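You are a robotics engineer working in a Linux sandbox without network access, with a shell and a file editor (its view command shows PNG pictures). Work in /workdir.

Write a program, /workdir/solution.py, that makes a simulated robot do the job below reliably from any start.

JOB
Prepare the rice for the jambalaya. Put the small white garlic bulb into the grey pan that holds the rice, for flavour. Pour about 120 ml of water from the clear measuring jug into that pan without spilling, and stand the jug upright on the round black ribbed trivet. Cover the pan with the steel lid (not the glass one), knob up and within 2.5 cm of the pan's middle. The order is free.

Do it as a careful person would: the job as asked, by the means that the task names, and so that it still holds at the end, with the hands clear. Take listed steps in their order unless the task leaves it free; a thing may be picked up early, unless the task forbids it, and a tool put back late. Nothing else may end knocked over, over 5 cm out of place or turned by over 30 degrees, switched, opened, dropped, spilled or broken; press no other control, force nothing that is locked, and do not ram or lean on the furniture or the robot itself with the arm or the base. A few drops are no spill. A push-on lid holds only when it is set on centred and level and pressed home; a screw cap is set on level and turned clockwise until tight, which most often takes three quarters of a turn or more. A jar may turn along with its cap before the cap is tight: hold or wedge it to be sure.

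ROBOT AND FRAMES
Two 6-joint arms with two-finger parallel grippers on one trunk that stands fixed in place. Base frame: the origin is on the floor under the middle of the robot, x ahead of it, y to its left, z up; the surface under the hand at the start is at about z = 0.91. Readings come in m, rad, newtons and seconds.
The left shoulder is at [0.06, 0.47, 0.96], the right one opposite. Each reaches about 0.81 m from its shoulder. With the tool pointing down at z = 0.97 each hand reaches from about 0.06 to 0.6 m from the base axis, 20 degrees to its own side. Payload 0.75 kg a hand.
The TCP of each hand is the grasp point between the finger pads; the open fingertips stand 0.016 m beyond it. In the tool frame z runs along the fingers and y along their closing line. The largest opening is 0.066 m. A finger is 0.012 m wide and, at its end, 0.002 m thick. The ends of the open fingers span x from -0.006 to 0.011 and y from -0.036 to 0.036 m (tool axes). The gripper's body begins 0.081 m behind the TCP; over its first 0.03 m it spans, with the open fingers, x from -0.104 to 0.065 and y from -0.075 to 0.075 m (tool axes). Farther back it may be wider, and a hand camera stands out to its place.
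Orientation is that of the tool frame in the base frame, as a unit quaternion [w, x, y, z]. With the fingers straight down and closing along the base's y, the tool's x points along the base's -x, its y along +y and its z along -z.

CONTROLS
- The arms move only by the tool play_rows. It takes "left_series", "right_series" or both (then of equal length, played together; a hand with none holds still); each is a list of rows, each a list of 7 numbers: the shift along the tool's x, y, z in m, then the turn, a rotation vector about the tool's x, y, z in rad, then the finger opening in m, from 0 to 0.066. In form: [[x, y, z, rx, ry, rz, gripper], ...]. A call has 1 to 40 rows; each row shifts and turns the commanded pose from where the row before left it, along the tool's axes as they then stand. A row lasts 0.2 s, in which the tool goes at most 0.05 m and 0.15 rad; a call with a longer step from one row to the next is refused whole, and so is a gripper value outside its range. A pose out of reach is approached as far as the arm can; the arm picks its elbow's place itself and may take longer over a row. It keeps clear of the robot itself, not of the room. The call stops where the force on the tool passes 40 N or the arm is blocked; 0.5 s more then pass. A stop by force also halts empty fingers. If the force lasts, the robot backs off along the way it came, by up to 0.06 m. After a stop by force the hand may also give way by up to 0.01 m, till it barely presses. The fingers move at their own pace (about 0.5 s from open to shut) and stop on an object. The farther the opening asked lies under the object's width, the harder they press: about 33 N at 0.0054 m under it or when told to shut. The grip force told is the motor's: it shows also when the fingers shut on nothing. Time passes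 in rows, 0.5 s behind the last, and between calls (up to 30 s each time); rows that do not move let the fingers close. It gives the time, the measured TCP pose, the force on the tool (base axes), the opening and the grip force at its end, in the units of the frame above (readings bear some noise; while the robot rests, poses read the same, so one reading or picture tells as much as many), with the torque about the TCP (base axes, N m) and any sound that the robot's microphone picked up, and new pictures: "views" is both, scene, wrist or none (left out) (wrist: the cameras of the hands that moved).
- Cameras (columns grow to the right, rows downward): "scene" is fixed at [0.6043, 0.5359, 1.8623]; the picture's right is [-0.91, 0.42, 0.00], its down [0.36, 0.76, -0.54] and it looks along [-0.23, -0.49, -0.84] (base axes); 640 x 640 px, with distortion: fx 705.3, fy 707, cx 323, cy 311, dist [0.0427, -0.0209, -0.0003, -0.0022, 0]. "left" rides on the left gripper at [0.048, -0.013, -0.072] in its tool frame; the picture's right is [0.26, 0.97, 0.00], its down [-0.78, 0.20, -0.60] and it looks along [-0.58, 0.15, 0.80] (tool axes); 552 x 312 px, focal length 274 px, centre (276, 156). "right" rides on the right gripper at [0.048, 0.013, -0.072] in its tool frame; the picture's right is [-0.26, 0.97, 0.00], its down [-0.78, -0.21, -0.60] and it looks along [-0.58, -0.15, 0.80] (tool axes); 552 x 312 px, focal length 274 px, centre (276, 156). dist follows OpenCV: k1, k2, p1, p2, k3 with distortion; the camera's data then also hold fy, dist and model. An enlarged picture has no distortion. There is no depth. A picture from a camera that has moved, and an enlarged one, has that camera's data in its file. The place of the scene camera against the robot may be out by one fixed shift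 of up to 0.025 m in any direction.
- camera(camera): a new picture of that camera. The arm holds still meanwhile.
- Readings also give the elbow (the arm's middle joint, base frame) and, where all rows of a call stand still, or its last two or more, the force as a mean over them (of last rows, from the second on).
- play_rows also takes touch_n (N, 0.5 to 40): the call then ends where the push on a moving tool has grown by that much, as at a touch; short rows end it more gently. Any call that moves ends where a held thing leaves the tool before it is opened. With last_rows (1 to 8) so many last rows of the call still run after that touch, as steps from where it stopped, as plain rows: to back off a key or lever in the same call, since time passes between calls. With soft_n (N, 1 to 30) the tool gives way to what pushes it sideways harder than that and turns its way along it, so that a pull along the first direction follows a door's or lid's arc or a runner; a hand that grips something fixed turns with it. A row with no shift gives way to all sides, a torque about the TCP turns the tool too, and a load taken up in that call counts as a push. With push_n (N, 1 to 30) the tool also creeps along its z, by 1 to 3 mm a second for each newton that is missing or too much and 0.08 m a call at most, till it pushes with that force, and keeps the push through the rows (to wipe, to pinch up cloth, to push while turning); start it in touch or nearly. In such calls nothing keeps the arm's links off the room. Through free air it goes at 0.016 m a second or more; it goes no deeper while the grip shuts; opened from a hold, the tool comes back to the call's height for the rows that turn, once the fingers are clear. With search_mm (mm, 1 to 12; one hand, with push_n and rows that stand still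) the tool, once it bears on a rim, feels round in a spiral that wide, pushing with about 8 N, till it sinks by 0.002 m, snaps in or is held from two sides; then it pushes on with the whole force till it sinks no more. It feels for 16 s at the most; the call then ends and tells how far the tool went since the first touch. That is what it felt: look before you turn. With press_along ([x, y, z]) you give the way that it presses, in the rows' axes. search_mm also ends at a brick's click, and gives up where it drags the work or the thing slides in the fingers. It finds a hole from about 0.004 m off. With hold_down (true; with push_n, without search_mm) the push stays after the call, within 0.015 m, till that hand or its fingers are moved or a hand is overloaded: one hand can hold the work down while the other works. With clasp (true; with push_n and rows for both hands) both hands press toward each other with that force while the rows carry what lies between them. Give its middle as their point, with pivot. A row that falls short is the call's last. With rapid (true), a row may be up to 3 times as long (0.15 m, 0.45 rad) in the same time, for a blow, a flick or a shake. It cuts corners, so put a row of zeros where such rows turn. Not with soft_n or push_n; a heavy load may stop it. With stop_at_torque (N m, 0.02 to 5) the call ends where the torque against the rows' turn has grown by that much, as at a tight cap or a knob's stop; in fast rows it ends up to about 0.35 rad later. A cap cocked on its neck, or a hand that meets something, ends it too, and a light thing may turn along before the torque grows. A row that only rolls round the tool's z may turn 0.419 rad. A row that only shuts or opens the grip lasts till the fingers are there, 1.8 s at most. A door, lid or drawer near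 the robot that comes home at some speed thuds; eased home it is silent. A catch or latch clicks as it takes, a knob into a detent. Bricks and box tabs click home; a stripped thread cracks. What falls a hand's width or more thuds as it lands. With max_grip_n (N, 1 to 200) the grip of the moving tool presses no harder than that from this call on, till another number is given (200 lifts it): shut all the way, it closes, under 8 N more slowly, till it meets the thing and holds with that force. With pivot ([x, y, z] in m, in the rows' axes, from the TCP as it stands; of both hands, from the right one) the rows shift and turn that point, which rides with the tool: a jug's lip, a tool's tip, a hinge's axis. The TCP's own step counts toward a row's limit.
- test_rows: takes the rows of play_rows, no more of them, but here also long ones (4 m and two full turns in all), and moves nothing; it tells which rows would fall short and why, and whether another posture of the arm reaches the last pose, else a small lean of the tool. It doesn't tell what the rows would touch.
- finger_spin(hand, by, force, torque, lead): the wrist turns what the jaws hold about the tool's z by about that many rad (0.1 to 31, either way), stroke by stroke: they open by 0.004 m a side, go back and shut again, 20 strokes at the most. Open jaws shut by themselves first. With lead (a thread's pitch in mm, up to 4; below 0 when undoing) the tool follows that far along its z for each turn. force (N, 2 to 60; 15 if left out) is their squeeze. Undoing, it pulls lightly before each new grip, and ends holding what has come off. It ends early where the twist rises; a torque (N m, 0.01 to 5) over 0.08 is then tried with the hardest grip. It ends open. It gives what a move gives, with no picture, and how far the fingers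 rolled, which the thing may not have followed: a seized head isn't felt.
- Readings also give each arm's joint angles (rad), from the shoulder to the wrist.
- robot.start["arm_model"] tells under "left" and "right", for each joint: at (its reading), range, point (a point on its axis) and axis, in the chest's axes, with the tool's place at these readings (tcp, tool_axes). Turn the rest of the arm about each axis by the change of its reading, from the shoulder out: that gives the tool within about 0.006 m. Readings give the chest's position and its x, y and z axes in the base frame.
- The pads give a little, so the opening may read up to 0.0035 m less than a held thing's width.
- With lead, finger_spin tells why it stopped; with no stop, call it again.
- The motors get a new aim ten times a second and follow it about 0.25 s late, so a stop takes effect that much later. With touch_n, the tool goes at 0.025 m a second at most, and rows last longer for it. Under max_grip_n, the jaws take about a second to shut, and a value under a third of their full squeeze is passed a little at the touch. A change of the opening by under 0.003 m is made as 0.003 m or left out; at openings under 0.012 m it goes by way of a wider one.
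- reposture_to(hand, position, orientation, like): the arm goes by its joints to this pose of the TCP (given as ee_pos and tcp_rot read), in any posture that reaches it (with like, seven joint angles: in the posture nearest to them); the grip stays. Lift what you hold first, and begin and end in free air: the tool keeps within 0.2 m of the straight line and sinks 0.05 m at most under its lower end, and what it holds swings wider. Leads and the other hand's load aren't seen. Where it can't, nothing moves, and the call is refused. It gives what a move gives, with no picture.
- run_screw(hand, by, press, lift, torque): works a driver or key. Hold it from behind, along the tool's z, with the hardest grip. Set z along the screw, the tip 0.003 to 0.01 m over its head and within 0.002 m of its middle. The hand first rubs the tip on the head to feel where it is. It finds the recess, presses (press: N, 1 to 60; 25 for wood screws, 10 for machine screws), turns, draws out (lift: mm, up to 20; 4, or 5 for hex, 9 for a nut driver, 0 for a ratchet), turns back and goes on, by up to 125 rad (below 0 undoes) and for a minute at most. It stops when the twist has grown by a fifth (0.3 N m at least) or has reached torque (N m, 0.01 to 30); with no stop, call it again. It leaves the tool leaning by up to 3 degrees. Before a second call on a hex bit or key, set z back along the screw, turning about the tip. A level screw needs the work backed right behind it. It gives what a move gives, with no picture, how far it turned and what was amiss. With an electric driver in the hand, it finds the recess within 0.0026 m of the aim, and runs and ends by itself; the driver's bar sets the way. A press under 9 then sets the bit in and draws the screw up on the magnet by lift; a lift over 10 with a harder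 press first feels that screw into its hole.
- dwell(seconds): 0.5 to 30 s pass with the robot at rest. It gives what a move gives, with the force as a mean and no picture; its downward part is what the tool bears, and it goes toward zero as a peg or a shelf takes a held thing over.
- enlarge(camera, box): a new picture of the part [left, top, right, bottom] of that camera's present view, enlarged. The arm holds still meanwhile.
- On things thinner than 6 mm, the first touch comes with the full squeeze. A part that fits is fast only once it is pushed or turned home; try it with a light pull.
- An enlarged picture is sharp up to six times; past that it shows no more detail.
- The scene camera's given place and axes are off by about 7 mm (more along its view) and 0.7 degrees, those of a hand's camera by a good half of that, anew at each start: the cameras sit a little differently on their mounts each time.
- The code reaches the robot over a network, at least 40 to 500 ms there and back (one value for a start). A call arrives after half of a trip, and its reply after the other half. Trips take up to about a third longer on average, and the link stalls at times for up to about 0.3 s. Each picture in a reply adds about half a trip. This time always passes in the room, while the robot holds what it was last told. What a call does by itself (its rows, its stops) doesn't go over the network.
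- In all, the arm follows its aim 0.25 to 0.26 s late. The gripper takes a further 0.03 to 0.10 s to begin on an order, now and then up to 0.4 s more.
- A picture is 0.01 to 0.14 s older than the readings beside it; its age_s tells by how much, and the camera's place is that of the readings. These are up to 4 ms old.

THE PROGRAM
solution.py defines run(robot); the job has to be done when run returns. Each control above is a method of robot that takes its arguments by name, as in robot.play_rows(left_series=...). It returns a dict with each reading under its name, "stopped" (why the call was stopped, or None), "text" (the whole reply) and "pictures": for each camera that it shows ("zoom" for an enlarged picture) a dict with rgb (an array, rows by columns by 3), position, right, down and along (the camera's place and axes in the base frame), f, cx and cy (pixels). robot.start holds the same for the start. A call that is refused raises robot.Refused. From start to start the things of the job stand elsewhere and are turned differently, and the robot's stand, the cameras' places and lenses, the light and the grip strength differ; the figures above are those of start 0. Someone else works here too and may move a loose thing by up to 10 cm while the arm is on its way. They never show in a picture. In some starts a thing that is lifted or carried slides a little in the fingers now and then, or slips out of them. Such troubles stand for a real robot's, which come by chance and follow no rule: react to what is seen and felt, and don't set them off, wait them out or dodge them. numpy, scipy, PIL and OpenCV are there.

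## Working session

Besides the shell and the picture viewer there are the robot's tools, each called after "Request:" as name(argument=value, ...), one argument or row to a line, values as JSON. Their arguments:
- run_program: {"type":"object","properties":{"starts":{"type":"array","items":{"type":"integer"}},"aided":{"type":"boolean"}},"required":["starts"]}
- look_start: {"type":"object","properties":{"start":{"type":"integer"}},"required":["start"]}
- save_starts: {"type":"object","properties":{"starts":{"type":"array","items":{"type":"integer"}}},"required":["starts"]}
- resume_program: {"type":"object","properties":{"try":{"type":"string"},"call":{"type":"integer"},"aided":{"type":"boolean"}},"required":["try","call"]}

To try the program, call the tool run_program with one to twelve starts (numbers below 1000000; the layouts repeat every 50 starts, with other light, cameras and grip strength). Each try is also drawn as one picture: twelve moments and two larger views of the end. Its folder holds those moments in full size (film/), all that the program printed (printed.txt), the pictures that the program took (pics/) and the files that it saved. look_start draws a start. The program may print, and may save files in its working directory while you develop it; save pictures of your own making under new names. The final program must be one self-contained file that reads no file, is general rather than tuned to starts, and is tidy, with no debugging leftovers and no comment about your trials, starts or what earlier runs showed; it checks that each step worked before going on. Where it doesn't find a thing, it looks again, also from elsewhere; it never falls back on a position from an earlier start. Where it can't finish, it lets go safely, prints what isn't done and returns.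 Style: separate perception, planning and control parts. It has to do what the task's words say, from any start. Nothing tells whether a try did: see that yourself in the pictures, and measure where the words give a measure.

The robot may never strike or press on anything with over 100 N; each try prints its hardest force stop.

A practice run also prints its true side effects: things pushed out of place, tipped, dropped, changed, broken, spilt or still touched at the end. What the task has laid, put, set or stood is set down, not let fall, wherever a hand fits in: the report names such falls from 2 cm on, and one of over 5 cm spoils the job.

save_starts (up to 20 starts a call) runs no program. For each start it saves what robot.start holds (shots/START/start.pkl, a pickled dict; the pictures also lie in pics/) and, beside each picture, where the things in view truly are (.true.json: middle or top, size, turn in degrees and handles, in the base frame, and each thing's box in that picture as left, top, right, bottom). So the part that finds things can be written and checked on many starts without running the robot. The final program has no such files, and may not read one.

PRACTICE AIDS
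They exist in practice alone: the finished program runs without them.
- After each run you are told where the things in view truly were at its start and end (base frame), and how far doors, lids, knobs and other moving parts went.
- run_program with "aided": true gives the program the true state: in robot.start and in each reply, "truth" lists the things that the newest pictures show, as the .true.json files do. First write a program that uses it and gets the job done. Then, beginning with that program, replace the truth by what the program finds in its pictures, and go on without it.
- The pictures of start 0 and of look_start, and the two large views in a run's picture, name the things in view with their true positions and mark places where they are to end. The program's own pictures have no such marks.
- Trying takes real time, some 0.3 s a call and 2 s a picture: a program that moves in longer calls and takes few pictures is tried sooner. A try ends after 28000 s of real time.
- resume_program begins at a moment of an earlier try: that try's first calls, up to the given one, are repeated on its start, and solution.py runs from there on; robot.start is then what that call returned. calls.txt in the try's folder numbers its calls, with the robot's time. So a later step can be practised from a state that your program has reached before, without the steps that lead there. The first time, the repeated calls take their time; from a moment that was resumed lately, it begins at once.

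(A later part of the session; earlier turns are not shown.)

```bash
cd /workdir; cat src/p2* src/p3*
```

```text
# ======================================================================================
# Perception: the things of the job
# ======================================================================================
# Each outline is given in the thing's own frame (origin under its middle, z up) as seen
# from an eye in that frame. The jug's x points from its axis to its handle.

PAN_HEIGHT, PAN_MOUTH, PAN_FLANGE, PAN_FLOOR = 0.104, 0.0828, 0.0965, 0.007
LID_RADIUS, LID_EDGE, KNOB_RADIUS, KNOB_MIDDLE = 0.091, 0.0088, 0.0186, 0.049
TRIVET_RADIUS, TRIVET_HEIGHT = 0.09, 0.018
GARLIC_RADIUS, GARLIC_WAIST = 0.0268, 0.018
JUG_HEIGHT, JUG_FLOOR = 0.1445, 0.002
JUG_LIP = np.array([-0.071, 0.0, JUG_HEIGHT])
JUG_MARKS = np.array([JUG_FLOOR, 0.0186, 0.0348, 0.0506, 0.0656, 0.0798, 0.0938, 0.1073, 0.1203])
ML_PER_MARK = 125


def circle(radius, height, count=192, middle=np.pi, span=2 * np.pi):
    angles = middle + span * ((np.arange(count) + 0.5) / count - 0.5)
    return np.column_stack([radius * np.cos(angles), radius * np.sin(angles), np.full(count, height)])


def line(a, b, count):
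    return np.linspace(np.asarray(a, float), np.asarray(b, float), count)


def flanks(kind, eye, heights, radii):
    """The two side edges of a body of revolution."""
    slope = np.gradient(radii, heights)
    half = np.arccos(np.clip((radii + slope * (eye[2] - heights)) / np.hypot(eye[0], eye[1]), -1, 1))
    edges = []
    for side in (1, -1):
        angles = bearing(eye) + side * half
        edges.append((kind, np.column_stack([radii * np.cos(angles), radii * np.sin(angles), heights])[::side]))
    return edges


def steepness(eye, height):
    return np.arctan2(eye[2] - height, np.hypot(eye[0], eye[1]))


def pan_outline(eye):
    curves = [("dark inside", circle(PAN_MOUTH, PAN_HEIGHT)), ("step", circle(PAN_FLANGE, PAN_HEIGHT, 128))]
    if steepness(eye, 0.03) < rad(62):
        curves.append(("step", circle(0.084, 0.0303, 48, bearing(eye), 1.8)))
    return curves


def knob_outline(eye):
    near = bearing(eye)
    curves = [("dark inside", circle(KNOB_RADIUS, 0.0525, 48, near + np.pi, np.pi))]
    if steepness(eye, 0.04) > rad(68):
        return curves + [("dark inside", circle(KNOB_RADIUS, 0.0452, 48, near, np.pi))]
    curves += [("dark inside", circle(KNOB_RADIUS, 0.0452, 16, near + side * 1.1, 0.9)) for side in (1, -1)]
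    if steepness(eye, 0.04) < rad(42):
        curves += flanks("dark inside", eye, np.linspace(0.026, 0.031, 8), np.full(8, 0.0104))
    return curves


def lid_outline(eye):
    return [("step", circle(LID_RADIUS, LID_EDGE))] + knob_outline(eye)


def trivet_outline(eye):
    return [("dark inside", circle(TRIVET_RADIUS, 0.0155, 96, bearing(eye) + np.pi, np.pi)),
            ("dark inside", circle(TRIVET_RADIUS, 0.0114, 96, bearing(eye), np.pi))]


def garlic_outline(eye):
    """The edge of a squat ellipsoid, without the part where the stem sticks out."""
    size = np.array([GARLIC_RADIUS, GARLIC_RADIUS, GARLIC_WAIST + 0.001])
    sight = (eye - UP * GARLIC_WAIST) / size
    inset = 1 / max(np.linalg.norm(sight), 1.5)
    across = unit(np.cross(UP, sight + [1e-6, 0, 0]))
    axes = np.column_stack([across, np.cross(unit(sight), across), unit(sight)])
    span = 2 * np.pi - (0.9 if steepness(eye, GARLIC_WAIST) < rad(55) else 0)
    ring = circle(np.sqrt(1 - inset ** 2), inset, 96, -np.pi / 2, span)
    return [("warm", ring @ axes.T * size + UP * GARLIC_WAIST)]


def handle_middle(height):
    return np.array([0.0928 + 0.04 * height, 0.0, height])


def jug_rim():
    rim = circle(1.0, JUG_HEIGHT, 224)
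    rim[:, :2] *= (0.0592 + 0.0117 * np.exp(-(np.arctan2(rim[:, 1], -rim[:, 0]) / 0.3) ** 2))[:, None]
    return rim


def jug_body(eye):
    heights = np.linspace(0.012, 0.11, 48)
    return flanks("glass", eye, heights, 0.0508 + 0.0673 * heights) + [
        ("glass", circle(0.051, -0.0005, 48, bearing(eye), 2.0))]


def jug_handle(eye):
    across = np.cross(UP, unit((eye - handle_middle(0.08)) * [1, 1, 0]))
    size = np.array([0.0063, 0.0104, 0.0])
    edge = size ** 2 * across / np.linalg.norm(size * across)
    return [("glass", line(handle_middle(0.04), handle_middle(0.115), 40) + side * edge) for side in (1, -1)]


def jug_outline(eye):
    return [("glint", jug_rim())] + jug_body(eye) + jug_handle(eye)


def jug_without_heading(eye):
    return [("glint", circle(0.0592, JUG_HEIGHT))] + jug_body(eye)


def water_edge(level, up=UP):
    """Where a water surface with this upward direction meets the jug's wall."""
    ring = circle(1.0, 0.0)
    dip = -(ring @ up) / up[2]
    radii = (0.0483 + 0.0673 * level) / (1 - 0.0673 * dip)
    return ring * radii[:, None] + UP * (level + radii * dip)[:, None]


def volume_at(level):
    return np.interp(level, JUG_MARKS, ML_PER_MARK * np.arange(len(JUG_MARKS)))


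def level_of(volume):
    return np.interp(volume, ML_PER_MARK * np.arange(len(JUG_MARKS)), JUG_MARKS)


def finger_corners(opening, side, depth):
    """The four corners of a finger's section at this tool z."""
    back = 0.016 - depth
    inner, outer = side * (opening / 2 + 0.0004 + 0.1 * back), side * (opening / 2 + 0.0024 + 0.42 * back)
    near, far = 0.008 + 0.21 * back, -0.0016 - 0.35 * back
    return np.array([[near, outer, depth], [near, inner, depth], [far, inner, depth], [far, outer, depth]])


def finger_outline(opening):
    curves = []
    for side in (1, -1):
        tip, root = finger_corners(opening, side, 0.016), finger_corners(opening, side, -0.008)
        for a, b, count in [(root[0], tip[0], 48), (tip[1], tip[2], 16), (tip[2], root[2], 32)]:
            curves.append(("dark inside", line(a, b, count + 4)[2:-2][::side]))
    return curves


def hand_blocks(opening):
    """The convex parts of a hand in the tool frame, each as the four corners of two opposite faces."""
    def bar(section, half_width):
        return np.array([[[x, y, z] for x, z in section] for y in (-half_width, half_width)])

    def box(low, high, front, back, half_width):
        return bar([(low, front), (high, front), (high, back), (low, back)], half_width)

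    blocks = [box(-0.022, 0.022, -0.081, -0.113, 0.075), box(0.03, 0.065, -0.075, -0.111, 0.03),
              box(-0.033, 0.033, -0.113, -0.23, 0.033), box(-0.072, -0.033, -0.115, -0.145, 0.015),
              bar([(-0.062, -0.112), (-0.102, -0.094), (-0.113, -0.118), (-0.072, -0.137)], 0.022)]
    for side in (1, -1):
        tip, knuckle = finger_corners(opening, side, 0.016), finger_corners(opening, side, -0.035)
        root = knuckle + [[0, 0, -0.046], [0, 0, -0.046], [-0.004, 0, -0.046], [-0.004, 0, -0.046]]
        blocks += [np.array([tip, knuckle]), np.array([knuckle, root])]
    return blocks


def colour_of(view, points):
    """Median colour of those points that the picture shows."""
    pixels = view.project(points)
    visible = view.shows(pixels)
    return np.median(view.sample(view.rgb, pixels)[visible], axis=0) + 1 if visible.sum() > 5 else None


def disc(radius, height):
    return np.concatenate([circle(radius * share, height, 24) for share in (0.35, 0.7, 1.0)])


def tint(view, inside, around):
    """Colour of some points as a multiple of the colour of their surroundings."""
    inner, outer = colour_of(view, inside), colour_of(view, around)
    return np.ones(3) if inner is None or outer is None else inner / outer


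def looks_like_pan(view, pose):
    return tint(view, pose(circle(0.075, PAN_HEIGHT)), pose(circle(0.09, PAN_HEIGHT))).mean() < 0.7


def looks_like_lid(view, pose):
    return tint(view, pose(disc(0.015, KNOB_MIDDLE)), pose(circle(0.05, 0.02))).mean() < 0.8


def looks_like_trivet(view, pose):
    return tint(view, pose(circle(0.086, 0.016)), pose(circle(0.115, 0.0))).mean() < 0.8


def looks_like_garlic(view, pose):
    red, green, blue = tint(view, pose(disc(0.016, 0.022)), pose(circle(0.05, 0.0)))
    return green > 0.6 and 1.02 < red / blue < 1.6 and red > 0.99 * green


def garlic_shows_in(view, pan):
    """Whether a smooth, light patch that is redder than the grey rim lies within the pan's mouth."""
    rim = colour_of(view, pan(circle(0.09, PAN_HEIGHT)))
    if rim is None:
        return False
    mouth = np.zeros((view.height, view.width), np.uint8)
    cv2.fillConvexPoly(mouth, view.project(pan(circle(0.078, PAN_HEIGHT, 48))).round().astype(np.int32), 1)
    red, green, _ = np.moveaxis(cv2.GaussianBlur(view.rgb, (0, 0), 2) / rim, 2, 0)
    light = view.layers["light"]
    grain = cv2.GaussianBlur(np.abs(light - cv2.GaussianBlur(light, (0, 0), 2)), (0, 0), 2)
    patch = (mouth > 0) & (red > 1.04 * green) & (green > 0.5) & (grain < 0.06)
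    return np.sqrt(patch.sum()) / view.pixels_per_metre(pan.at) > 0.014


@dataclass(frozen=True)
class Cylinder:
    x: float
    y: float
    radius: float
    top: float
    bottom: float = 0.0
    hollow: float = -1.0  # the inner radius of a tube


@dataclass(frozen=True, eq=False)
class Shape:
    name: str
    outline: callable
    slack: float  # by how much the real outline may differ from this one
    bulk: tuple  # cylinders that enclose it, the widest first
    colour_test: callable = None

    @property
    def radius(self):
        return self.bulk[0].radius

    @property
    def height(self):
        return max(part.top for part in self.bulk)

    @cached_property
    def hull(self):
        return np.concatenate([circle(part.radius, z, 8 + int(200 * part.radius)) + [part.x, part.y, 0]
                               for part in self.bulk
                               for z in np.linspace(part.bottom, part.top, 2 + int((part.top - part.bottom) / 0.02))])

    def curves(self, view, pose):
        return self.outline(pose.inverse()(view.camera.at))

    def plausible(self, view, pose):
        return self.colour_test is None or self.colour_test(view, pose)


JUG_BULK = (Cylinder(0, 0, 0.06, JUG_HEIGHT, 0.09), Cylinder(0, 0, 0.0555, 0.075),
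            Cylinder(-0.058, 0, 0.013, JUG_HEIGHT, 0.135), Cylinder(0.094, 0, 0.011, 0.137, 0.03))
JUG = Shape("jug", jug_outline, 0.0003, JUG_BULK)
JUG_BODY = Shape("jug", jug_without_heading, 0.0003, JUG_BULK)
PAN = Shape("pan", pan_outline, 0.0007, (Cylinder(0, 0, PAN_FLANGE, PAN_HEIGHT, hollow=PAN_MOUTH),), looks_like_pan)
LID = Shape("steel lid", lid_outline, 0.0005,
            (Cylinder(0, 0, LID_RADIUS, 0.012), Cylinder(0, 0, KNOB_RADIUS, 0.054)), looks_like_lid)
TRIVET = Shape("trivet", trivet_outline, 0.0008, (Cylinder(0, 0, TRIVET_RADIUS, TRIVET_HEIGHT),), looks_like_trivet)
GARLIC = Shape("garlic", garlic_outline, 0.0013,
               (Cylinder(0, 0, GARLIC_RADIUS, 0.03, 0.008), Cylinder(0, 0, 0.014, 0.051)), looks_like_garlic)


def rough_scores(view, shape, pose, across, vertical):
    """Shifts of the pose within a flat box, spaced to suit the picture, and how well each fits."""
    middle = pose(UP * shape.height / 2)
    ray, distance = unit(middle - view.camera.at), np.linalg.norm(middle - view.camera.at)
    scale = view.focal[0] / distance
    blur = float(np.clip(round(shape.radius * scale / 20) / 2 + 0.5, 1.5, 4.0))
    step = 1.5 * blur / scale
    side = unit(np.cross(ray, UP + [1e-3, 0, 0]))
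    axes = np.array([side, np.cross(ray, side), ray])
    limits = np.array([across, across, vertical])
    steps = [step, step, min(step * distance / shape.radius, vertical / max(abs(ray[2]), 0.1))]
    ticks = [np.arange(-np.ceil(size / each), np.ceil(size / each) + 1) * each
             for size, each in zip(np.abs(axes) @ limits, steps)]
    shifts = np.stack(np.meshgrid(*ticks), axis=-1).reshape(-1, 3) @ axes
    shifts = shifts[(np.abs(shifts) <= limits).all(axis=1)]
    shifts = shifts[view.frames(middle + shifts, shape.radius * scale)]
    if not len(shifts):
        return shifts, np.zeros(0)
    curves = [(kind, pose(points)) for kind, points in shape.curves(view, pose)]
    return shifts, match(view, curves, blur, shifts)


def likely_poses(view, shape, guesses, across, vertical, count):
    """The most promising poses in boxes around one or more guesses of the same orientation."""
    rough = [rough_scores(view, shape, guess, across, vertical) for guess in guesses]
    places = np.concatenate([guess.at + shifts for guess, (shifts, _) in zip(guesses, rough)])
    scores = np.concatenate([scores for _, scores in rough])
    return [Pose(at, guesses[0].axes) for at in peaks(places, scores, 0.4 * shape.radius, count)]


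def refine(view, shape, pose, tilt, twist=1e-4, shift=(0.01, 0.01, 0.01)):
    """Fit a thing that is nearly in place; tilt and twist tell how far its orientation may be off."""
    scale = view.pixels_per_metre(pose(UP * shape.height / 2))
    slack = max(1.0, shape.slack * scale)
    spread = [*shift, tilt, tilt, twist]
    reach = 3 + shape.radius * scale * (0.04 + 0.7 * tilt)
    first = fit_outline(view, shape.curves(view, pose), pose, spread, reach, slack)
    return fit_outline(view, shape.curves(view, first.pose), first.pose, np.multiply(spread, 0.3), 2.5, slack)


def best_of(sightings, least):
    best = max(sightings, key=lambda each: each.merit, default=None)
    return best if best and best.beats(least) else None


def locate(view, shape, guess, across, vertical, tilt, least=0.45, swing=np.pi):
    """The best sighting of a thing in a box around a guess, or None; swing is how far a jug may be turned."""
    if shape is JUG:
        body = locate(view, JUG_BODY, guess, across, vertical, tilt, least)
        return body and with_heading(view, body.pose, swing, least)
    leans = [np.zeros(3)]
    if tilt > 0.04:
        leans += [tilt * level_direction(angle) for angle in rad(np.arange(0, 360, 60))]
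    guesses = [guess.turned(turn(lean), guess(UP * shape.height / 2)) for lean in leans]
    shift = np.minimum([across, across, vertical], 0.02) / 2
    sightings = [refine(view, shape, pose, min(tilt, 0.04), shift=shift)
                 for each in guesses for pose in likely_poses(view, shape, [each], across, vertical, 2)]
    return best_of(sightings, least)


def with_heading(view, body, swing=np.pi, least=0.45):
    """The whole jug, given its round body: spout and handle are tried at every heading within a swing."""
    poses = [body @ Pose(np.zeros(3), yawed(angle)) for angle in np.arange(-swing, swing, rad(2))]
    scores = []
    for pose in poses:
        curves = [("glint", jug_rim()[92:132])] + jug_handle(pose.inverse()(view.camera.at))
        scores.append(match(view, curves, 1.5, pose.at[None], pose.axes, stride=2)[0])
    headings = peaks(np.array([pose.axes[:, 0] for pose in poses]), np.array(scores) + 1e-6, 0.15, 4)
    turned = [body @ Pose(np.zeros(3), yawed(bearing(body.axes.T @ heading))) for heading in headings]
    return best_of([refine(view, JUG, pose, 0.01, 0.04, [0.002] * 3) for pose in turned], least)


def register(view, things, tcp, angle):
    """The motion that lays several things, all together, on the picture of a hand that may be turned by an angle."""
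    curves = [(kind, pose(points)) for shape, pose in things.items() for kind, points in shape.curves(view, pose)]
    curves = [(kind, points) for kind, points in curves if view.frames(points, 0).mean() > 0.15]
    if not curves:
        return None
    ticks = np.linspace(-angle, angle, 2 * int(angle / rad(2)) * 2 + 1)
    swings = np.stack(np.meshgrid(ticks, ticks, ticks[::2]), axis=-1).reshape(-1, 3) @ view.camera.axes.T
    rotations = Rotation.from_rotvec(swings).as_matrix()
    scores = match(view, curves, 3.0, tcp - rotations @ tcp, rotations)
    sightings = []
    for swing in peaks(swings, scores, rad(3), 4):
        rough = Pose(tcp - turn(swing) @ tcp, turn(swing))
        first = fit_outline(view, curves, rough, [0.005] * 3 + [0.02] * 3, 9, 2.0, tcp)
        sightings.append(fit_outline(view, curves, first.pose, [0.002] * 3 + [0.007] * 3, 3, 1.5, tcp))
    return best_of(sightings, 0.3)


def water_in(view, jug, least, most):
    """The volume of water in a nearly upright jug, and how much its edge stands out from the other levels."""
    levels, up = np.arange(level_of(least), level_of(most), 0.0001), jug.axes.T @ UP
    pixels = view.project(jug(np.stack([water_edge(level, up) for level in levels])))
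    visible = view.shows(pixels)
    edges = clarity(view.contrast("water", 1.5, pixels, outward(pixels)) / 2) * visible
    scores = edges.sum(axis=1) / np.maximum(visible.sum(axis=1), 0.5 * pixels.shape[1])
    return volume_at(levels[scores.argmax()]), scores.max() - np.median(scores)


def spice_jars(view):
    """The places of all round yellow patches the size of a jar's cap."""
    red, green, blue = np.moveaxis(cv2.GaussianBlur(view.rgb, (0, 0), 1.0), 2, 0)
    yellow = (green > 1.5 * blue + 15) & (green > 0.66 * red) & (green < 1.05 * red) & (view.usable > 0)
    _, _, stats, middles = cv2.connectedComponentsWithStats(yellow.astype(np.uint8))
    jars = []
    for (_, _, width, height, area), middle in zip(stats[1:], middles[1:]):
        place = view.place_of(middle, COUNTER + 0.098)
        if 0.02 < np.sqrt(area) / view.pixels_per_metre(place) < 0.055 and area > 0.4 * max(width, height) ** 2:
            jars.append(place)
    return jars


def camera_mount(picture, tool, opening):
    """The hand camera's pose in the tool frame, corrected by where it shows the fingers."""
    reported = tool.inverse() @ View.reported_camera(picture)
    view, curves = View(picture, reported), finger_outline(opening)
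    shifts = np.mgrid[-12:13:1.5, -12:13:1.5, -8:9:4].reshape(3, -1).T / 1000
    rough = Pose(shifts[match(view, curves, 2.0, shifts).argmax()], np.eye(3))
    fingers = fit_outline(view, curves, rough, [0.005] * 3 + [0.007] * 3, 6)
    return fingers.pose.inverse() @ reported if fingers.support > 0.5 else reported
```

```bash
cd /workdir; cat src/p4* src/p5*
```

```text
class World:
    """Where the things stand. A thing that is in a hand has no entry."""

    def __init__(self):
        self.poses, self.clutter = {}, []

    def __getitem__(self, shape):
        return self.poses[shape]

    @property
    def lid_seat(self):
        return self[PAN].at + UP * (PAN_HEIGHT - LID_EDGE)

    @property
    def jug_seat(self):
        return self[TRIVET].at + UP * TRIVET_HEIGHT

    def obstacles(self, besides=None):
        """Cylinders with their tops measured from the counter."""
        return self.clutter + [
            Cylinder(*pose([part.x, part.y, 0])[:2], part.radius, part.top + pose.at[2] - COUNTER, hollow=part.hollow)
            for shape, pose in self.poses.items() if shape is not besides for part in shape.bulk]

    def has_room_for(self, shape, place):
        return all(level_distance(pose.at, place) > other.radius + shape.radius - 0.025
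                   for other, pose in self.poses.items() if other is not shape)

    def note_jars(self, view, radius):
        for place in spice_jars(view):
            known = any(level_distance(place, [jar.x, jar.y]) < 0.05 for jar in self.clutter)
            if not known and all(level_distance(place, pose.at) > shape.radius + 0.03 for shape, pose in self.poses.items()):
                self.clutter.append(Cylinder(place[0], place[1], radius, 0.106))

    def hide_others(self, view, shape, guess):
        """Ignore the pan where it stands in front of a thing on the counter, and the lid where it covers the pan."""
        if PAN in self.poses and guess.at[2] < COUNTER + 0.03 and level_distance(self[PAN].at, guess.at) > PAN_FLANGE:
            if shape is not PAN and level_distance(self[PAN].at, view.camera.at) < level_distance(guess.at, view.camera.at):
                view.hide(self[PAN](PAN.hull))
        if shape is PAN and LID in self.poses and self[LID].at[2] > COUNTER + PAN_HEIGHT / 2:
            view.hide(self[LID](LID.hull))

    def candidates(self, view, shape, vertical, tilt):
        """Sightings of a thing anywhere on the free counter, the likeliest first."""
        for other in (PAN, LID, TRIVET):
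            if other in self.poses and other is not shape:
                view.hide(self[other](other.hull))
        tiles = [Pose(np.array([x, y, COUNTER]), np.eye(3))
                 for x in (0.35, 0.55, 0.75) for y in (-0.5, -0.3, -0.1, 0.1, 0.3, 0.5)]
        poses = [pose for pose in likely_poses(view, shape, tiles, 0.1, vertical, 60)
                 if self.has_room_for(shape, pose.at) and shape.plausible(view, pose)]
        sightings = [refine(view, shape, pose, tilt) for pose in poses[:8]]
        return sorted((each for each in sightings if each.merit > 0.35), key=lambda each: -each.merit)


class SceneCamera:
    """Finds and measures things with the fixed camera. Its frame, once levelled, is the world's."""

    def __init__(self, robot, world, arms):
        self.robot, self.world, self.arms = robot, world, arms
        self.picture = robot.start["pictures"]["scene"]
        self.correction = None

    @property
    def eye(self):
        return np.array(self.picture["position"])

    def view_of(self, picture):
        camera = View.reported_camera(picture)
        view = View(picture, self.correction @ camera if self.correction else camera)
        for arm in self.arms:
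            for block in arm.blocks():
                view.hide(block)
        return view

    def overview(self):
        self.picture = self.robot.camera(camera="scene")["pictures"]["scene"]
        return self.view_of(self.picture)

    def close_up(self, point, radius):
        whole = self.view_of(self.picture)
        half = int(np.clip(radius * whole.pixels_per_metre(point), 54, min(whole.width, whole.height) // 2))
        column, row = np.clip(whole.project(point), half, [whole.width - half, whole.height - half]).astype(int).tolist()
        box = [column - half, row - half, column + half, row + half]
        return self.view_of(self.robot.enlarge(camera="scene", box=box)["pictures"]["zoom"])

    def look_at(self, shape, guess, margin):
        view = self.close_up(guess(UP * shape.height / 2), (0.115 if shape is JUG else shape.radius) + margin)
        self.world.hide_others(view, shape, guess)
        for arm in self.arms:
            if arm.load and arm.load.shape not in (shape, JUG):
                view.hide(arm.held(arm.load.shape.hull))
        return view

    def drift(self, shape):
        """How far a thing has moved from its known place: infinite if it is gone, and 0 if it is out of sight."""
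        known = self.world[shape]
        view = self.look_at(shape, known, 0.03)
        sighting = refine(view, shape, known, 0.005, 0.02 if shape is JUG else 1e-4, [0.004] * 3)
        if sighting.shown < 0.2:
            return 0.0
        if not sighting.beats(0.35):
            return np.inf
        return level_distance(self.on_level(sighting.pose, known.at[2]).at, known.at)

    def confirm(self, shape, guess):
        """Take a close look at a thing that stands at about this place and at this height.

        If it is there, enter it in the world and give its pose as seen.
        """
        view = self.look_at(shape, guess, 0.03)
        sighting = locate(view, shape, guess, 0.018, 0.012, 0.02, least=0.5)
        if not (sighting and shape.plausible(view, sighting.pose)):
            return None
        pose, height = (sighting.pose, guess.at[2]) if self.correction else (self.level_by(sighting.pose), COUNTER)
        self.world.poses[shape] = self.on_level(pose, height)
        return pose

    def level_by(self, standing):
        """Correct the camera's pose so that a thing stands upright on the counter."""
        rotation = righting(standing.axes)
        foot = standing.at * [1, 1, 0] + UP * COUNTER
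        self.correction = Pose(foot - rotation @ standing.at, rotation)
        return self.correction @ standing

    def on_level(self, pose, height):
        """A pose stood upright, and slid along the line of sight to a height."""
        ray = pose.at - self.eye
        return Pose(pose.at + ray * (height - pose.at[2]) / ray[2], yawed(pose.yaw))

    def find(self, shape):
        """Look for a thing where it last was, then all over the picture, then all over it enlarged."""
        last = self.world.poses.pop(shape, None)
        if last and self.confirm(shape, last):
            return True
        spots = [np.array([x, y, COUNTER]) for y in (0.15, -0.15, 0.45, -0.45) for x in (0.4, 0.7)]
        if last:
            spots.sort(key=lambda spot: level_distance(spot, last.at))
        for spot in [None] + spots:
            view = self.overview() if spot is None else self.close_up(spot, 0.27)
            sought, vertical = JUG_BODY if shape is JUG else shape, 0.008 if self.correction else 0.03
            for candidate in self.world.candidates(view, sought, vertical, 0.012)[:3 if spot is None else 1]:
                height = COUNTER if self.correction else candidate.pose.at[2]
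                if self.confirm(shape, self.on_level(candidate.pose, height)):
                    return True
        return False


# ======================================================================================
# Planning: kinematics, clearance and the choice of poses
# ======================================================================================

UPPER_ARM, FOREARM, HAND_LENGTH, ELBOW_BEND = 0.3059, 0.3, 0.1997, 0.1965
JOINT_LOW = np.array([-2.96, -1.815, 0.035, -2.96, -1.83, -2.96])
JOINT_HIGH = np.array([2.96, 1.22, 3.1, 2.96, 2.199, 2.96])
EASY_REACH, FULL_REACH = 0.582, 0.601  # from shoulder to wrist
TRAVEL_HEIGHT = COUNTER + 0.22  # of an empty hand
CARRY_HEIGHT = COUNTER + PAN_HEIGHT + 0.04  # of the underside of a carried thing
FULLY_OPEN, HANDLE_OPENING = 0.066, 0.031
HOVER = 0.04  # the height from which a thing is lowered
PAD = np.array([0.003, 0.0, 0.0])  # the middle between the finger pads, in the tool frame
SIDE_SIGN = {"left": 1, "right": -1}


def shoulder_of(side):
    return np.array([0.06, 0.47 * SIDE_SIGN[side], 0.96])


def tool_axes(heading, lean):
    """Fingers that close level, swung from straight down toward a heading."""
    return yawed(heading) @ np.diag([-1.0, 1.0, -1.0]) @ turn([0, -lean, 0])


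def gripping(point, heading, lean, beyond=0.0, roll=0.0):
    """The tool pose that has its pads on a point, or some way beyond it."""
    axes = tool_axes(heading, lean) @ yawed(roll)
    return Pose(point - axes @ PAD, axes).advanced(beyond)


def parking_pose(side):
    return Pose(np.array([0.23, 0.58 * SIDE_SIGN[side], COUNTER + 0.27]), tool_axes(0.0, 0.0))


def joint_angles(side, places, axes):
    """Joint angles for many tool poses, with the wrist bent forward, and the wrist's place from the shoulder."""
    wrist = places - axes[:, :, 2] * HAND_LENGTH - shoulder_of(side)
    span = np.clip(np.linalg.norm(wrist, axis=1), 0.05, UPPER_ARM + FOREARM - 1e-6)
    swing = np.arctan2(wrist[:, 1], wrist[:, 0])
    lift = (np.arctan2(np.hypot(wrist[:, 0], wrist[:, 1]), wrist[:, 2]) - ELBOW_BEND
            - np.arccos((UPPER_ARM ** 2 + span ** 2 - FOREARM ** 2) / (2 * UPPER_ARM * span)))
    elbow = np.pi + ELBOW_BEND - np.arccos((UPPER_ARM ** 2 + FOREARM ** 2 - span ** 2) / (2 * UPPER_ARM * FOREARM))
    rest = Rotation.from_euler("ZY", np.column_stack([swing, lift + elbow])).inv().as_matrix() @ axes
    roll, spin = np.arctan2(rest[:, 1, 2], rest[:, 0, 2]), np.arctan2(rest[:, 2, 1], -rest[:, 2, 0])
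    pitch, mirror = np.arccos(np.clip(rest[:, 2, 2], -1, 1)), -SIDE_SIGN[side]
    return np.column_stack([mirror * swing, lift, elbow, mirror * roll, pitch, mirror * spin]), wrist


def wrist_reach(lift, elbow):
    """How far the wrist lies out from the shoulder and above it."""
    upper, fore = lift + ELBOW_BEND, lift + elbow
    return UPPER_ARM * np.sin(upper) + FOREARM * np.sin(fore), UPPER_ARM * np.cos(upper) + FOREARM * np.cos(fore)


def tool_poses(side, joints):
    """The tool poses for many sets of joint angles, with the elbow kept from straightening out."""
    swing, lift, elbow, roll, pitch, spin = (joints * [-SIDE_SIGN[side], 1, 1, -SIDE_SIGN[side], 1, -SIDE_SIGN[side]]).T
    excess = np.maximum(ELBOW_BEND + 0.1 - elbow, 0)
    lift, elbow = lift - excess / 2, elbow + excess
    out, up = wrist_reach(lift, elbow)
    axes = (Rotation.from_euler("ZY", np.column_stack([swing, lift + elbow]))
            * Rotation.from_euler("ZYZ", np.column_stack([roll, pitch, spin]))).as_matrix()
    wrist = np.column_stack([out * np.cos(swing), out * np.sin(swing), up]) + shoulder_of(side)
    return [Pose(at, each).advanced(HAND_LENGTH) for at, each in zip(wrist, axes)]


def in_steps(route, distance, angle):
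    """Places and axes along a route of poses, no farther apart than a distance and an angle."""
    places, axes = [route[0].at[None]], [route[0].axes[None]]
    for a, b in zip(route, route[1:]):
        swing = rotvec_of(b.axes @ a.axes.T)
        count = int(max(np.linalg.norm(b.at - a.at) / distance, np.linalg.norm(swing) / angle)) + 1
        shares = np.arange(1, count + 1)[:, None] / count
        places.append(a.at + shares * (b.at - a.at))
        axes.append(Rotation.from_rotvec(shares * swing).as_matrix() @ a.axes)
    return np.concatenate(places), np.concatenate(axes)


def penalty(value, fine, fatal):
    """Nothing while a value is fine, up to 1 as it nears the fatal one, and infinite beyond."""
    share = (value - fine) / (fatal - fine)
    return np.inf if share > 1 else max(share, 0.0) ** 2


@lru_cache(maxsize=None)
def hand_points(opening):
    """Points along all edges of the hand's blocks."""
    edges = []
    for front, back in hand_blocks(opening):
        edges += [*zip(front, back), *zip(front, np.roll(front, 1, axis=0)), *zip(back, np.roll(back, 1, axis=0))]
    return np.concatenate([line(a, b, int(np.linalg.norm(b - a) / 0.012) + 2) for a, b in edges])


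def clearance(points, obstacles):
    """The least distance from some points to upright cylinders and tubes on the counter."""
    least = np.inf
    for obstacle in obstacles:
        radial = np.hypot(points[..., 0] - obstacle.x, points[..., 1] - obstacle.y)
        beside = np.maximum(radial - obstacle.radius, obstacle.hollow - radial)
        above = points[..., 2] - COUNTER - obstacle.top
        gaps = np.hypot(np.maximum(beside, 0), np.maximum(above, 0)) + np.minimum(np.maximum(beside, above), 0)
        least = min(least, gaps.min())
    return least


@dataclass
class Load:
    """A thing in the fingers."""
    shape: Shape
    opening: float  # of the fingers when they are clear of it
    held_at: np.ndarray  # the TCP in the thing's frame
    axes: np.ndarray  # the thing's axes in the tool frame

    @classmethod
    def taken(cls, shape, opening, thing, tool):
        return cls(shape, opening, thing.inverse()(tool.at), tool.axes.T @ thing.axes)

    @property
    def in_tool(self):
        return Pose(-self.axes @ self.held_at, self.axes)

    def tool_for(self, thing):
        return thing @ self.in_tool.inverse()


@dataclass
class Plan:
    cost: float
    route: list  # tool poses; the last is the goal
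    thing: Pose = None  # where the held thing is at the goal


def cheapest(plans):
    return min(plans, key=lambda plan: plan.cost)


def pouring_pose(pan, heading, tilt):
    """The jug, tilted about its lip, which comes in over the pan as the jug's belly lifts."""
    degrees = np.degrees(tilt)
    back = np.interp(degrees, [0, 25, 45], [0.125, 0.08, 0.025])
    height = np.interp(degrees, [0, 25, 42, 60], [0.135, 0.125, 0.092, 0.065])
    axes = yawed(heading) @ turn([0, -tilt, 0])
    return Pose(pan.at + back * level_direction(heading) + UP * (PAN_HEIGHT + height) - axes @ JUG_LIP, axes)


def water_kept(tilt):
    """How much water the jug can hold at a tilt."""
    heights = np.linspace(JUG_FLOOR, JUG_HEIGHT, 200)
    radii = 0.0474 + 0.07 * heights
    chord = np.clip((-0.064 + (JUG_HEIGHT - heights) / np.tan(tilt)) / radii, -1, 1)
    areas = radii ** 2 * (np.arcsin(chord) + chord * np.sqrt(1 - chord ** 2) + np.pi / 2)
    return 1e6 * areas.mean() * (JUG_HEIGHT - JUG_FLOOR)


def tilt_keeping(volume):
    tilts = rad(np.arange(85.0, 15.0, -0.5))
    return np.interp(volume, [water_kept(tilt) for tilt in tilts], tilts)


class Planner:
    """Chooses routes for one arm among the things as they now stand."""

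    def __init__(self, side, offset, twist, world, eye):
        self.side, self.offset, self.twist, self.world, self.eye = side, offset, twist, world, eye
        self.shoulder = shoulder_of(side) + offset

    def strain(self, places, axes):
        joints, wrist = joint_angles(self.side, places - self.offset, axes @ self.twist.T)
        jumps = np.abs(np.diff(joints, axis=0, prepend=joints[:1]))
        span = np.linalg.norm(wrist, axis=1).max()
        return (penalty(span, EASY_REACH, FULL_REACH) + 0.3 * penalty(span, 0.52, FULL_REACH)
                + penalty(np.hypot(wrist[:, 0], wrist[:, 1]).min(), 0.18, 0.11)
                + penalty(np.minimum(joints - JOINT_LOW, JOINT_HIGH - joints).min(), 0.3, 0.05)
                + penalty(joints[:, 4].min(), 0.4, 0.08) + penalty(jumps.max(), 0.5, 1.0) + 0.015 * jumps.sum())

    def cost(self, route, opening, load=None, besides=None, room=0.035):
        """How awkward a route is for the arm, and how close it takes hand and load to other things."""
        places, axes = in_steps(route, 0.025, 0.12)
        cost = self.strain(places, axes)
        if cost == np.inf:
            return cost
        points = hand_points(opening)
        if load:
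            points = np.concatenate([points, load.in_tool(load.shape.hull)])
        points = (points @ axes.transpose(0, 2, 1) + places[:, None]).astype(np.float32)
        obstacles = self.world.obstacles(besides=load.shape if load else besides)
        lowest = points[:, :len(hand_points(opening)), 2].min() - COUNTER
        return cost + 2 * penalty(clearance(points, obstacles), room, 0.002) + penalty(lowest, 0.008, 0.0)

    def heading_to(self, place):
        return bearing(place - self.shoulder)

    def wrist_of(self, pose):
        return pose(-HAND_LENGTH * self.twist[2])

    def overreach(self, pose):
        """How much too far out the wrist lies for an easy reach."""
        wrist = self.wrist_of(pose) - self.shoulder
        return max(np.hypot(wrist[0], wrist[1]) - np.sqrt(max(EASY_REACH ** 2 - wrist[2] ** 2, 0.04)), 0.0)

    def raised(self, pose, rise):
        """A pose lifted, and drawn toward the shoulder as far as an easy reach needs."""
        pose = pose.shifted(UP * max(rise, 0.0))
        return pose.shifted(-self.overreach(pose) * level_direction(self.heading_to(self.wrist_of(pose))))

    def between(self, a, b):
        """Poses on the way from one to another that keep within an easy reach."""
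        return [self.raised(a.towards(b, share), 0.0) for share in (0.25, 0.5, 0.75)]

    def leaning_for_reach(self, point, heading, roll, stretch):
        """The most upright tool pose at a point that the arm reaches with at most this much overreach."""
        poses = (gripping(point, heading, lean, roll=roll) for lean in rad(np.arange(0, 80, 1.5)))
        return next((pose for pose in poses if self.overreach(pose) <= stretch), gripping(point, heading, rad(80)))

    def viewpoint(self, point, mount):
        """A pose from which the hand's camera looks down at a point."""
        axes = tool_axes(self.heading_to(point), rad(6))
        pose = Pose(point - axes @ (mount.at + 0.29 * mount.axes[:, 2]), axes)
        return self.raised(pose, TRAVEL_HEIGHT - pose.at[2])

    def travel(self, start, goal):
        """A route for the empty hand, over everything; it may turn the hand first or last."""
        up, over = (self.raised(pose, TRAVEL_HEIGHT - pose.at[2]) for pose in (start, goal))
        halfway = (up.at + over.at) / 2
        vias = [self.between(up, over)] + [[self.raised(Pose(halfway, tool_axes(self.heading_to(halfway) + rad(swing), rad(35))), 0)]
                       for swing in (-60, 0, 60)]
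        routes = [[start, up, *via, over, goal] for via in vias]
        return cheapest(Plan(self.cost(route[1:], FULLY_OPEN, room=0.02), route) for route in routes)

    def lift(self, tool, load):
        rise = CARRY_HEIGHT - (tool @ load.in_tool)(load.shape.hull)[:, 2].min()
        return [tool, tool.shifted(UP * np.clip(rise, 0, 0.015)), self.raised(tool, rise)]

    def carry(self, start, goal, load):
        """A route with a load, which first goes up over the other things."""
        *rising, up = self.lift(start, load)
        over = self.lift(goal, load)[-1]
        routes = [[up, *self.between(up, over), over, goal], [up, goal]]
        return cheapest(Plan(self.cost(route, load.opening, load), rising + route) for route in routes)

    def best_grasp(self, start, shape, approaches, opening, afterwards):
        """Of several (cost, approach) pairs, the one that best suits the way there and what follows."""
        rated = []
        for cost, approach in approaches:
            load = Load.taken(shape, opening, self.world[shape], approach[-1])
            cost += self.cost(approach, opening, besides=shape) + self.cost(self.lift(approach[-1], load), opening, load)
            rated.append((cost, approach, load))
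        best = Plan(np.inf, [])
        for cost, approach, load in sorted(rated, key=lambda each: each[0]):
            if cost >= best.cost:
                break
            way = self.travel(start, approach[0])
            if cost + way.cost < best.cost:
                later = afterwards(self.lift(approach[-1], load)[-1], load)
                best = cheapest([best, Plan(cost + way.cost + later, way.route[:-1] + approach)])
        return best

    def approaches_from_above(self, point, leans, beyond):
        for lean in rad(leans):
            for swing in rad([0, -20, 20, -40, 40, -65, 65]):
                grasp = gripping(point, self.heading_to(point) + swing, lean, beyond)
                yield 0.3 * lean + 0.1 * abs(swing), [grasp.advanced(-0.11), grasp.advanced(-0.04), grasp]

    def approaches_to_handle(self):
        """The fingers swoop in from the side, to close on the flat faces of the handle."""
        jug = self.world[JUG]
        point = jug(handle_middle(0.096))
        for side in (1, -1):
            for swing in rad([6, 11, 16]):
                heading = jug.yaw + side * (np.pi / 2 + swing)
                for lean in rad([57, 63, 69, 76, 83]):
                    grasp = gripping(point, heading, lean, 0.006)
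                    yield (abs(lean - rad(67)) + 3 * abs(swing - rad(11)),
                           [gripping(point, heading, lean - rad(28), -0.125), grasp.advanced(-0.045), grasp])

    def garlic_grasp(self, start):
        approaches = self.approaches_from_above(self.world[GARLIC](UP * GARLIC_WAIST), [10, 25, 40, 55], -0.007)
        return self.best_grasp(start, GARLIC, approaches, FULLY_OPEN, lambda tool, load: 0.0)

    def lid_grasp(self, start):
        approaches = self.approaches_from_above(self.world[LID](UP * KNOB_MIDDLE), [15, 25, 35, 43, 50, 56, 62, 68], 0)
        return self.best_grasp(start, LID, approaches, FULLY_OPEN,
                               lambda tool, load: self.set_down(tool, load, self.world.lid_seat).cost)

    def jug_grasp(self, start):
        def afterwards(tool, load):
            pour = self.pour(tool, load)
            return pour.cost + self.set_down(pour.route[-1], load, self.world.jug_seat).cost

        return self.best_grasp(start, JUG, self.approaches_to_handle(), HANDLE_OPENING, afterwards)

    def deepest_in_pan(self, spot, heading, roll):
        """The lowest pose over a spot in the pan at which the hand, even if a little off, misses the rim."""
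        play = np.array([[-0.004], [0.0], [0.004]]) * level_direction(heading)
        obstacles = self.world.obstacles(besides=GARLIC)
        for height in np.arange(PAN_FLOOR + GARLIC_WAIST + 0.007, PAN_HEIGHT + 0.02, 0.003):
            pose = self.leaning_for_reach(spot + UP * height, heading, roll, 0.016)
            if clearance(pose(hand_points(FULLY_OPEN)) + play[:, None], obstacles) > 0:
                break
        return pose

    def into_pan(self, start, load):
        """The route over the pan, and down to the lowest place that the hand can take the garlic to.

        Where the hand has to lean far, it goes deeper when it is rolled over by half a turn.
        """
        pan, up, plans = self.world[PAN], self.lift(start, load), []
        for roll, swing in rad([(0, 0), (0, 25), (0, -25), (180, 9), (180, -9), (180, 18), (180, -18)]):
            heading = self.heading_to(pan.at) + swing
            for aside in np.arange(-0.016, 0.025, 0.008):
                spot = pan.at + aside * level_direction(heading)
                bottom = self.deepest_in_pan(spot, heading, roll)
                entry = self.leaning_for_reach(spot + UP * (PAN_HEIGHT + 0.07), heading, roll, 0.005)
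                route = [*up, *self.between(up[-1], entry), entry, bottom]
                cost = self.cost(route[2:-1], FULLY_OPEN, load) + 100 * (bottom.at[2] - COUNTER)
                plans.append(Plan(cost + 5 * abs(aside) + 0.25 * start.gap_to(entry)[1], route))
        return cheapest(plans)

    def peek_at_pan(self, entry, mount):
        """A pose near the entry from which the hand's camera sees the rim all round the garlic."""
        sight = entry.axes @ mount.axes[:, 2]
        return self.raised(Pose(self.world[PAN](UP * PAN_HEIGHT) + sight * 0.06 / min(sight[2], -0.5), entry.axes), 0)

    def hidden_share(self, tool, thing, shape):
        """How much of a held thing the hand hides from the scene camera."""
        rays = thing(shape.hull) - self.eye
        hand = tool(hand_points(HANDLE_OPENING)) - self.eye
        along = rays @ hand.T / np.linalg.norm(rays, axis=1)[:, None]
        aside = (hand ** 2).sum(axis=1) - along ** 2
        return ((aside < 0.018 ** 2) & (along < np.linalg.norm(rays, axis=1)[:, None])).any(axis=1).mean()

    def pour(self, start, load):
        """The route to the place beside the pan from which the jug is best tipped."""
        plans = []
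        for heading in rad(np.arange(0, 360, 12)):
            jugs = [pouring_pose(self.world[PAN], heading, rad(tilt)) for tilt in (0, 25, 45, 60, 72)]
            sweep = [load.tool_for(jug) for jug in jugs]
            cost = self.cost(sweep, HANDLE_OPENING, load, room=0.012)
            if cost < np.inf:
                way = self.carry(start, sweep[0], load)
                plans.append(Plan(cost + way.cost + self.hidden_share(sweep[0], jugs[0], JUG), way.route, jugs[0]))
        return cheapest(plans + [Plan(np.inf, [start])])

    def set_down(self, start, load, seat):
        """The route to a pose just over a seat, with the thing turned so that the hand can leave."""
        plans = []
        for heading in rad(np.arange(0, 360, 12)):
            thing = Pose(seat + UP * HOVER, yawed(heading))
            hover = load.tool_for(thing)
            down = hover.shifted(-UP * HOVER)
            cost = self.cost([hover, down, down.advanced(-0.07)], load.opening, besides=load.shape, room=0.025)
            if cost < np.inf:
                way = self.carry(start, hover, load)
                plans.append(Plan(cost + way.cost, way.route, thing))
        return cheapest(plans + [Plan(np.inf, [start])])
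```

```bash
cd /workdir; cat src/p6* 
```

```text
# ======================================================================================
# Control: one arm
# ======================================================================================

ROW_TIME, MOST_ROWS, ROW_SHIFT, ROW_TURN = 0.2, 40, 0.048, 0.145
BRISK, STEADY, GENTLE = (0.16, 0.6), (0.1, 0.45), (0.035, 0.2)  # speeds of shift and of turn
# How far the joints trail their commands, turning backward and forward, and how a full jug adds to it.
FRICTION = np.array([[0.0, -0.036, -0.008, -0.003, -0.011, 0.0], [0.0, 0.0, 0.009, 0.005, 0.002, 0.0]])
JUG_SAG = np.array([0.0, -0.015, -0.007, 0.0, 0.0, 0.0])
NUDGE = np.array([0.002, 0.008, 0.004, 0.003, 0.003, 0.003])  # what a joint that sticks is given more
STRETCHED = 1.2  # with the elbow straighter than this, friction alone can read as a hard push


def eased(route, speed):
    """One pose for each row along a route, with a soft start and a soft end."""
    places, axes = in_steps(route, speed[0] * ROW_TIME / 4, speed[1] * ROW_TIME / 4)
    index, last, poses = 0, len(places) - 1, []
    while index < last:
        index += min(4, len(poses) + 1, max((last - index + 1) // 2, 1))
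        poses.append(Pose(places[index], axes[index]))
    return poses


class Leads:
    """How far each joint's command has to be ahead of it; every move teaches this anew."""

    def __init__(self):
        self.edges = FRICTION.copy()

    @staticmethod
    def weights(joints):
        """The shoulder's friction grows with the reach that it bears."""
        return np.array([1, max(wrist_reach(joints[1], joints[2])[0], 0.15) / 0.45, 1, 1, 1, 1])

    def along(self, path, lead):
        """Commands for a path of joint angles, which begins with this lead, and the way each joint turns last."""
        turning, slack, commands = np.zeros(6), path[0], []
        for joints in path[1:]:
            beyond = joints - slack - np.clip(joints - slack, -0.0015, 0.0015)
            turning, slack = np.where(beyond == 0, turning, np.sign(beyond)), slack + beyond
            wanted = np.where(turning > 0, self.edges[1], self.edges[0]) * self.weights(joints)
            lead = lead + np.clip(wanted - lead, -0.03, 0.03) * np.abs(turning)
            commands.append(joints + lead)
        return np.array(commands), turning

    def learn(self, path, turning, reached):
        error = path[-1] - reached
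        stuck = (np.abs(reached - path[0]) < 0.002) & (error * turning > 0.003)
        change = (0.8 * error + stuck * turning * NUDGE) / self.weights(reached)
        self.edges = np.clip(self.edges + change * [turning < 0, turning > 0], FRICTION - 0.05, FRICTION + 0.03)


class Arm:
    """Moves one hand by poses in the world.

    The motors' reading is off from the true pose by an offset and a twist, which sightings
    correct. The reading in turn trails the command, which the leads make up for.
    """

    def __init__(self, robot, side):
        self.robot, self.side = robot, side
        self.read(robot.start)
        self.command, self.opening, self.leads = self.reading, FULLY_OPEN, Leads()
        self.offset, self.twist = np.zeros(3), np.eye(3)
        self.load, self.grip_width, self.offset_when_empty = None, 0.0, self.offset
        picture = robot.start["pictures"][side]
        self.reported_mount = self.reading.inverse() @ View.reported_camera(picture)
        self.mount = camera_mount(picture, self.reading, self.width)

    def read(self, reply):
        w, x, y, z = reply[f"{self.side}_tcp_rot"]
        self.reading = Pose(np.array(reply[f"{self.side}_ee_pos"]), Rotation.from_quat([x, y, z, w]).as_matrix())
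        self.width = reply[f"{self.side}_gripper_width"]
        self.elbow = np.array(reply[f"{self.side}_elbow"])

    @property
    def tool(self):
        return Pose(self.reading.at + self.offset, self.reading.axes @ self.twist)

    @property
    def held(self):
        return self.tool @ self.load.in_tool

    def correct_to(self, tool):
        self.offset, self.twist = tool.at - self.reading.at, self.reading.axes.T @ tool.axes

    def joints_of(self, readings):
        places, axes = np.array([each.at for each in readings]), np.array([each.axes for each in readings])
        return joint_angles(self.side, places, axes)[0]

    def blocks(self):
        """Corners of the convex parts of hand and arm."""
        cube = 0.03 * np.array([[x, y, z] for x in (-1, 1) for y in (-1, 1) for z in (-1, 1)])
        joints = [self.tool.advanced(-HAND_LENGTH).at, self.elbow + self.offset, shoulder_of(self.side) + self.offset]
        return ([self.tool(block.reshape(-1, 3)) for block in hand_blocks(self.width)]
                + [np.concatenate([a + cube, b + cube]) for a, b in zip(joints, joints[1:])])

    def view(self):
        """A new picture from the hand's camera, without the fingers and what they hold."""
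        picture = self.robot.camera(camera=self.side)["pictures"][self.side]
        self.reading = View.reported_camera(picture) @ self.reported_mount.inverse()
        view = View(picture, self.tool @ self.mount)
        for side in (1, -1):
            view.hide(self.tool(np.concatenate([finger_corners(self.width, side, z) for z in (0.016, -0.045, -0.07)])))
        if self.load:
            view.hide(self.held(self.load.shape.hull))
        return view

    def rows_for(self, commands):
        rows = []
        for before, after in zip([self.command] + commands, commands):
            distance, angle = before.gap_to(after)
            count = int(max(distance / ROW_SHIFT, angle / ROW_TURN)) + 1
            for part in range(count):
                begin, end = (before.towards(after, share / count) for share in (part, part + 1))
                step = begin.inverse() @ end
                rows.append(([*step.at.tolist(), *rotvec_of(step.axes).tolist(), self.opening], end))
        return rows

    def play(self, commands):
        """Send rows through these commanded poses; gives the reason if they were cut short."""
        rows = self.rows_for(commands)
        for first in range(0, len(rows), MOST_ROWS):
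            series, ends = zip(*rows[first:first + MOST_ROWS])
            reply = self.robot.play_rows(**{f"{self.side}_series": list(series)})
            self.read(reply)
            hitch = reply["stopped"] or ("out of reach" if "is now the measured" in reply["text"] else None)
            self.command = self.reading if hitch else ends[-1]
            if self.load and self.width < 0.4 * self.grip_width:
                raise Setback(f"the {self.forget_load().shape.name} slipped out of the fingers")
            if hitch:
                return hitch
        return None

    def follow(self, poses, learn):
        readings = [Pose(pose.at - self.offset, pose.axes @ self.twist.T) for pose in poses]
        commanded, *path = self.joints_of([self.command, self.reading] + readings)
        commands, turning = self.leads.along(path, commanded - path[0])
        hitch = self.play(tool_poses(self.side, commands))
        if learn and not hitch:
            self.leads.learn(path, turning, self.joints_of([self.reading])[0])
        return hitch

    def move(self, route, speed, rest=1, learn=True):
        """Go along a route. A stop that only the friction of a stretched arm set off is no reason to give up."""
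        for _ in range(6):
            poses = eased([self.tool] + route, speed)
            hitch = self.follow(poses + poses[-1:] * max(rest, 3 - len(poses)), learn)
            if not hitch:
                return
            if self.joints_of([self.reading])[0, 2] > STRETCHED:
                break
            gaps = [distance + 0.1 * angle for distance, angle in map(self.tool.gap_to, poses)]
            route = poses[min(int(np.argmin(gaps)) + 1, len(poses) - 1):]
        raise Setback(f"the {self.side} arm did not get through: {hitch}")

    def settle(self, goal, tolerance):
        for _ in range(3):
            distance, angle = self.tool.gap_to(goal)
            if distance < tolerance and angle < 10 * tolerance:
                return
            self.move([goal], GENTLE)

    def go(self, route, speed, tolerance):
        self.move(route, speed)
        self.settle(route[-1], tolerance)

    def lower(self, goal):
        """Let the load down till something bears it, which shows as the hand stays behind; then rest it there."""
        self.move([goal.shifted(UP * 0.018)], (0.045, 0.25))
        free = np.clip(self.tool.at[2] - goal.at[2] - 0.018, -0.004, 0.004)
        for depth in np.arange(0.004, 0.04, 0.007):
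            self.move([goal.shifted(-UP * depth)], (0.02, 0.2), learn=False)
            if self.tool.at[2] - goal.at[2] + depth - free > 0.005:
                joints = self.joints_of([self.reading])
                at_rest = tool_poses(self.side, joints + 0.4 * FRICTION.sum(axis=0) * Leads.weights(joints[0]))[0]
                self.play([self.command.towards(at_rest, 0.5), at_rest])
                return
        raise Setback(f"nothing bears the {self.load.shape.name}")

    def set_fingers(self, opening):
        self.opening = opening
        self.play([self.command])

    def grip(self, load, thinnest):
        self.set_fingers(0.0)
        if self.width < thinnest:
            raise Setback(f"the fingers missed the {load.shape.name}")
        self.load, self.grip_width, self.offset_when_empty = load, self.width, self.offset

    def forget_load(self):
        load, self.load, self.offset, self.leads = self.load, None, self.offset_when_empty, Leads()
        self.opening = load.opening
        return load

    def release(self):
        self.forget_load()
        self.play([self.command])
        self.play([self.command] * 2)
```

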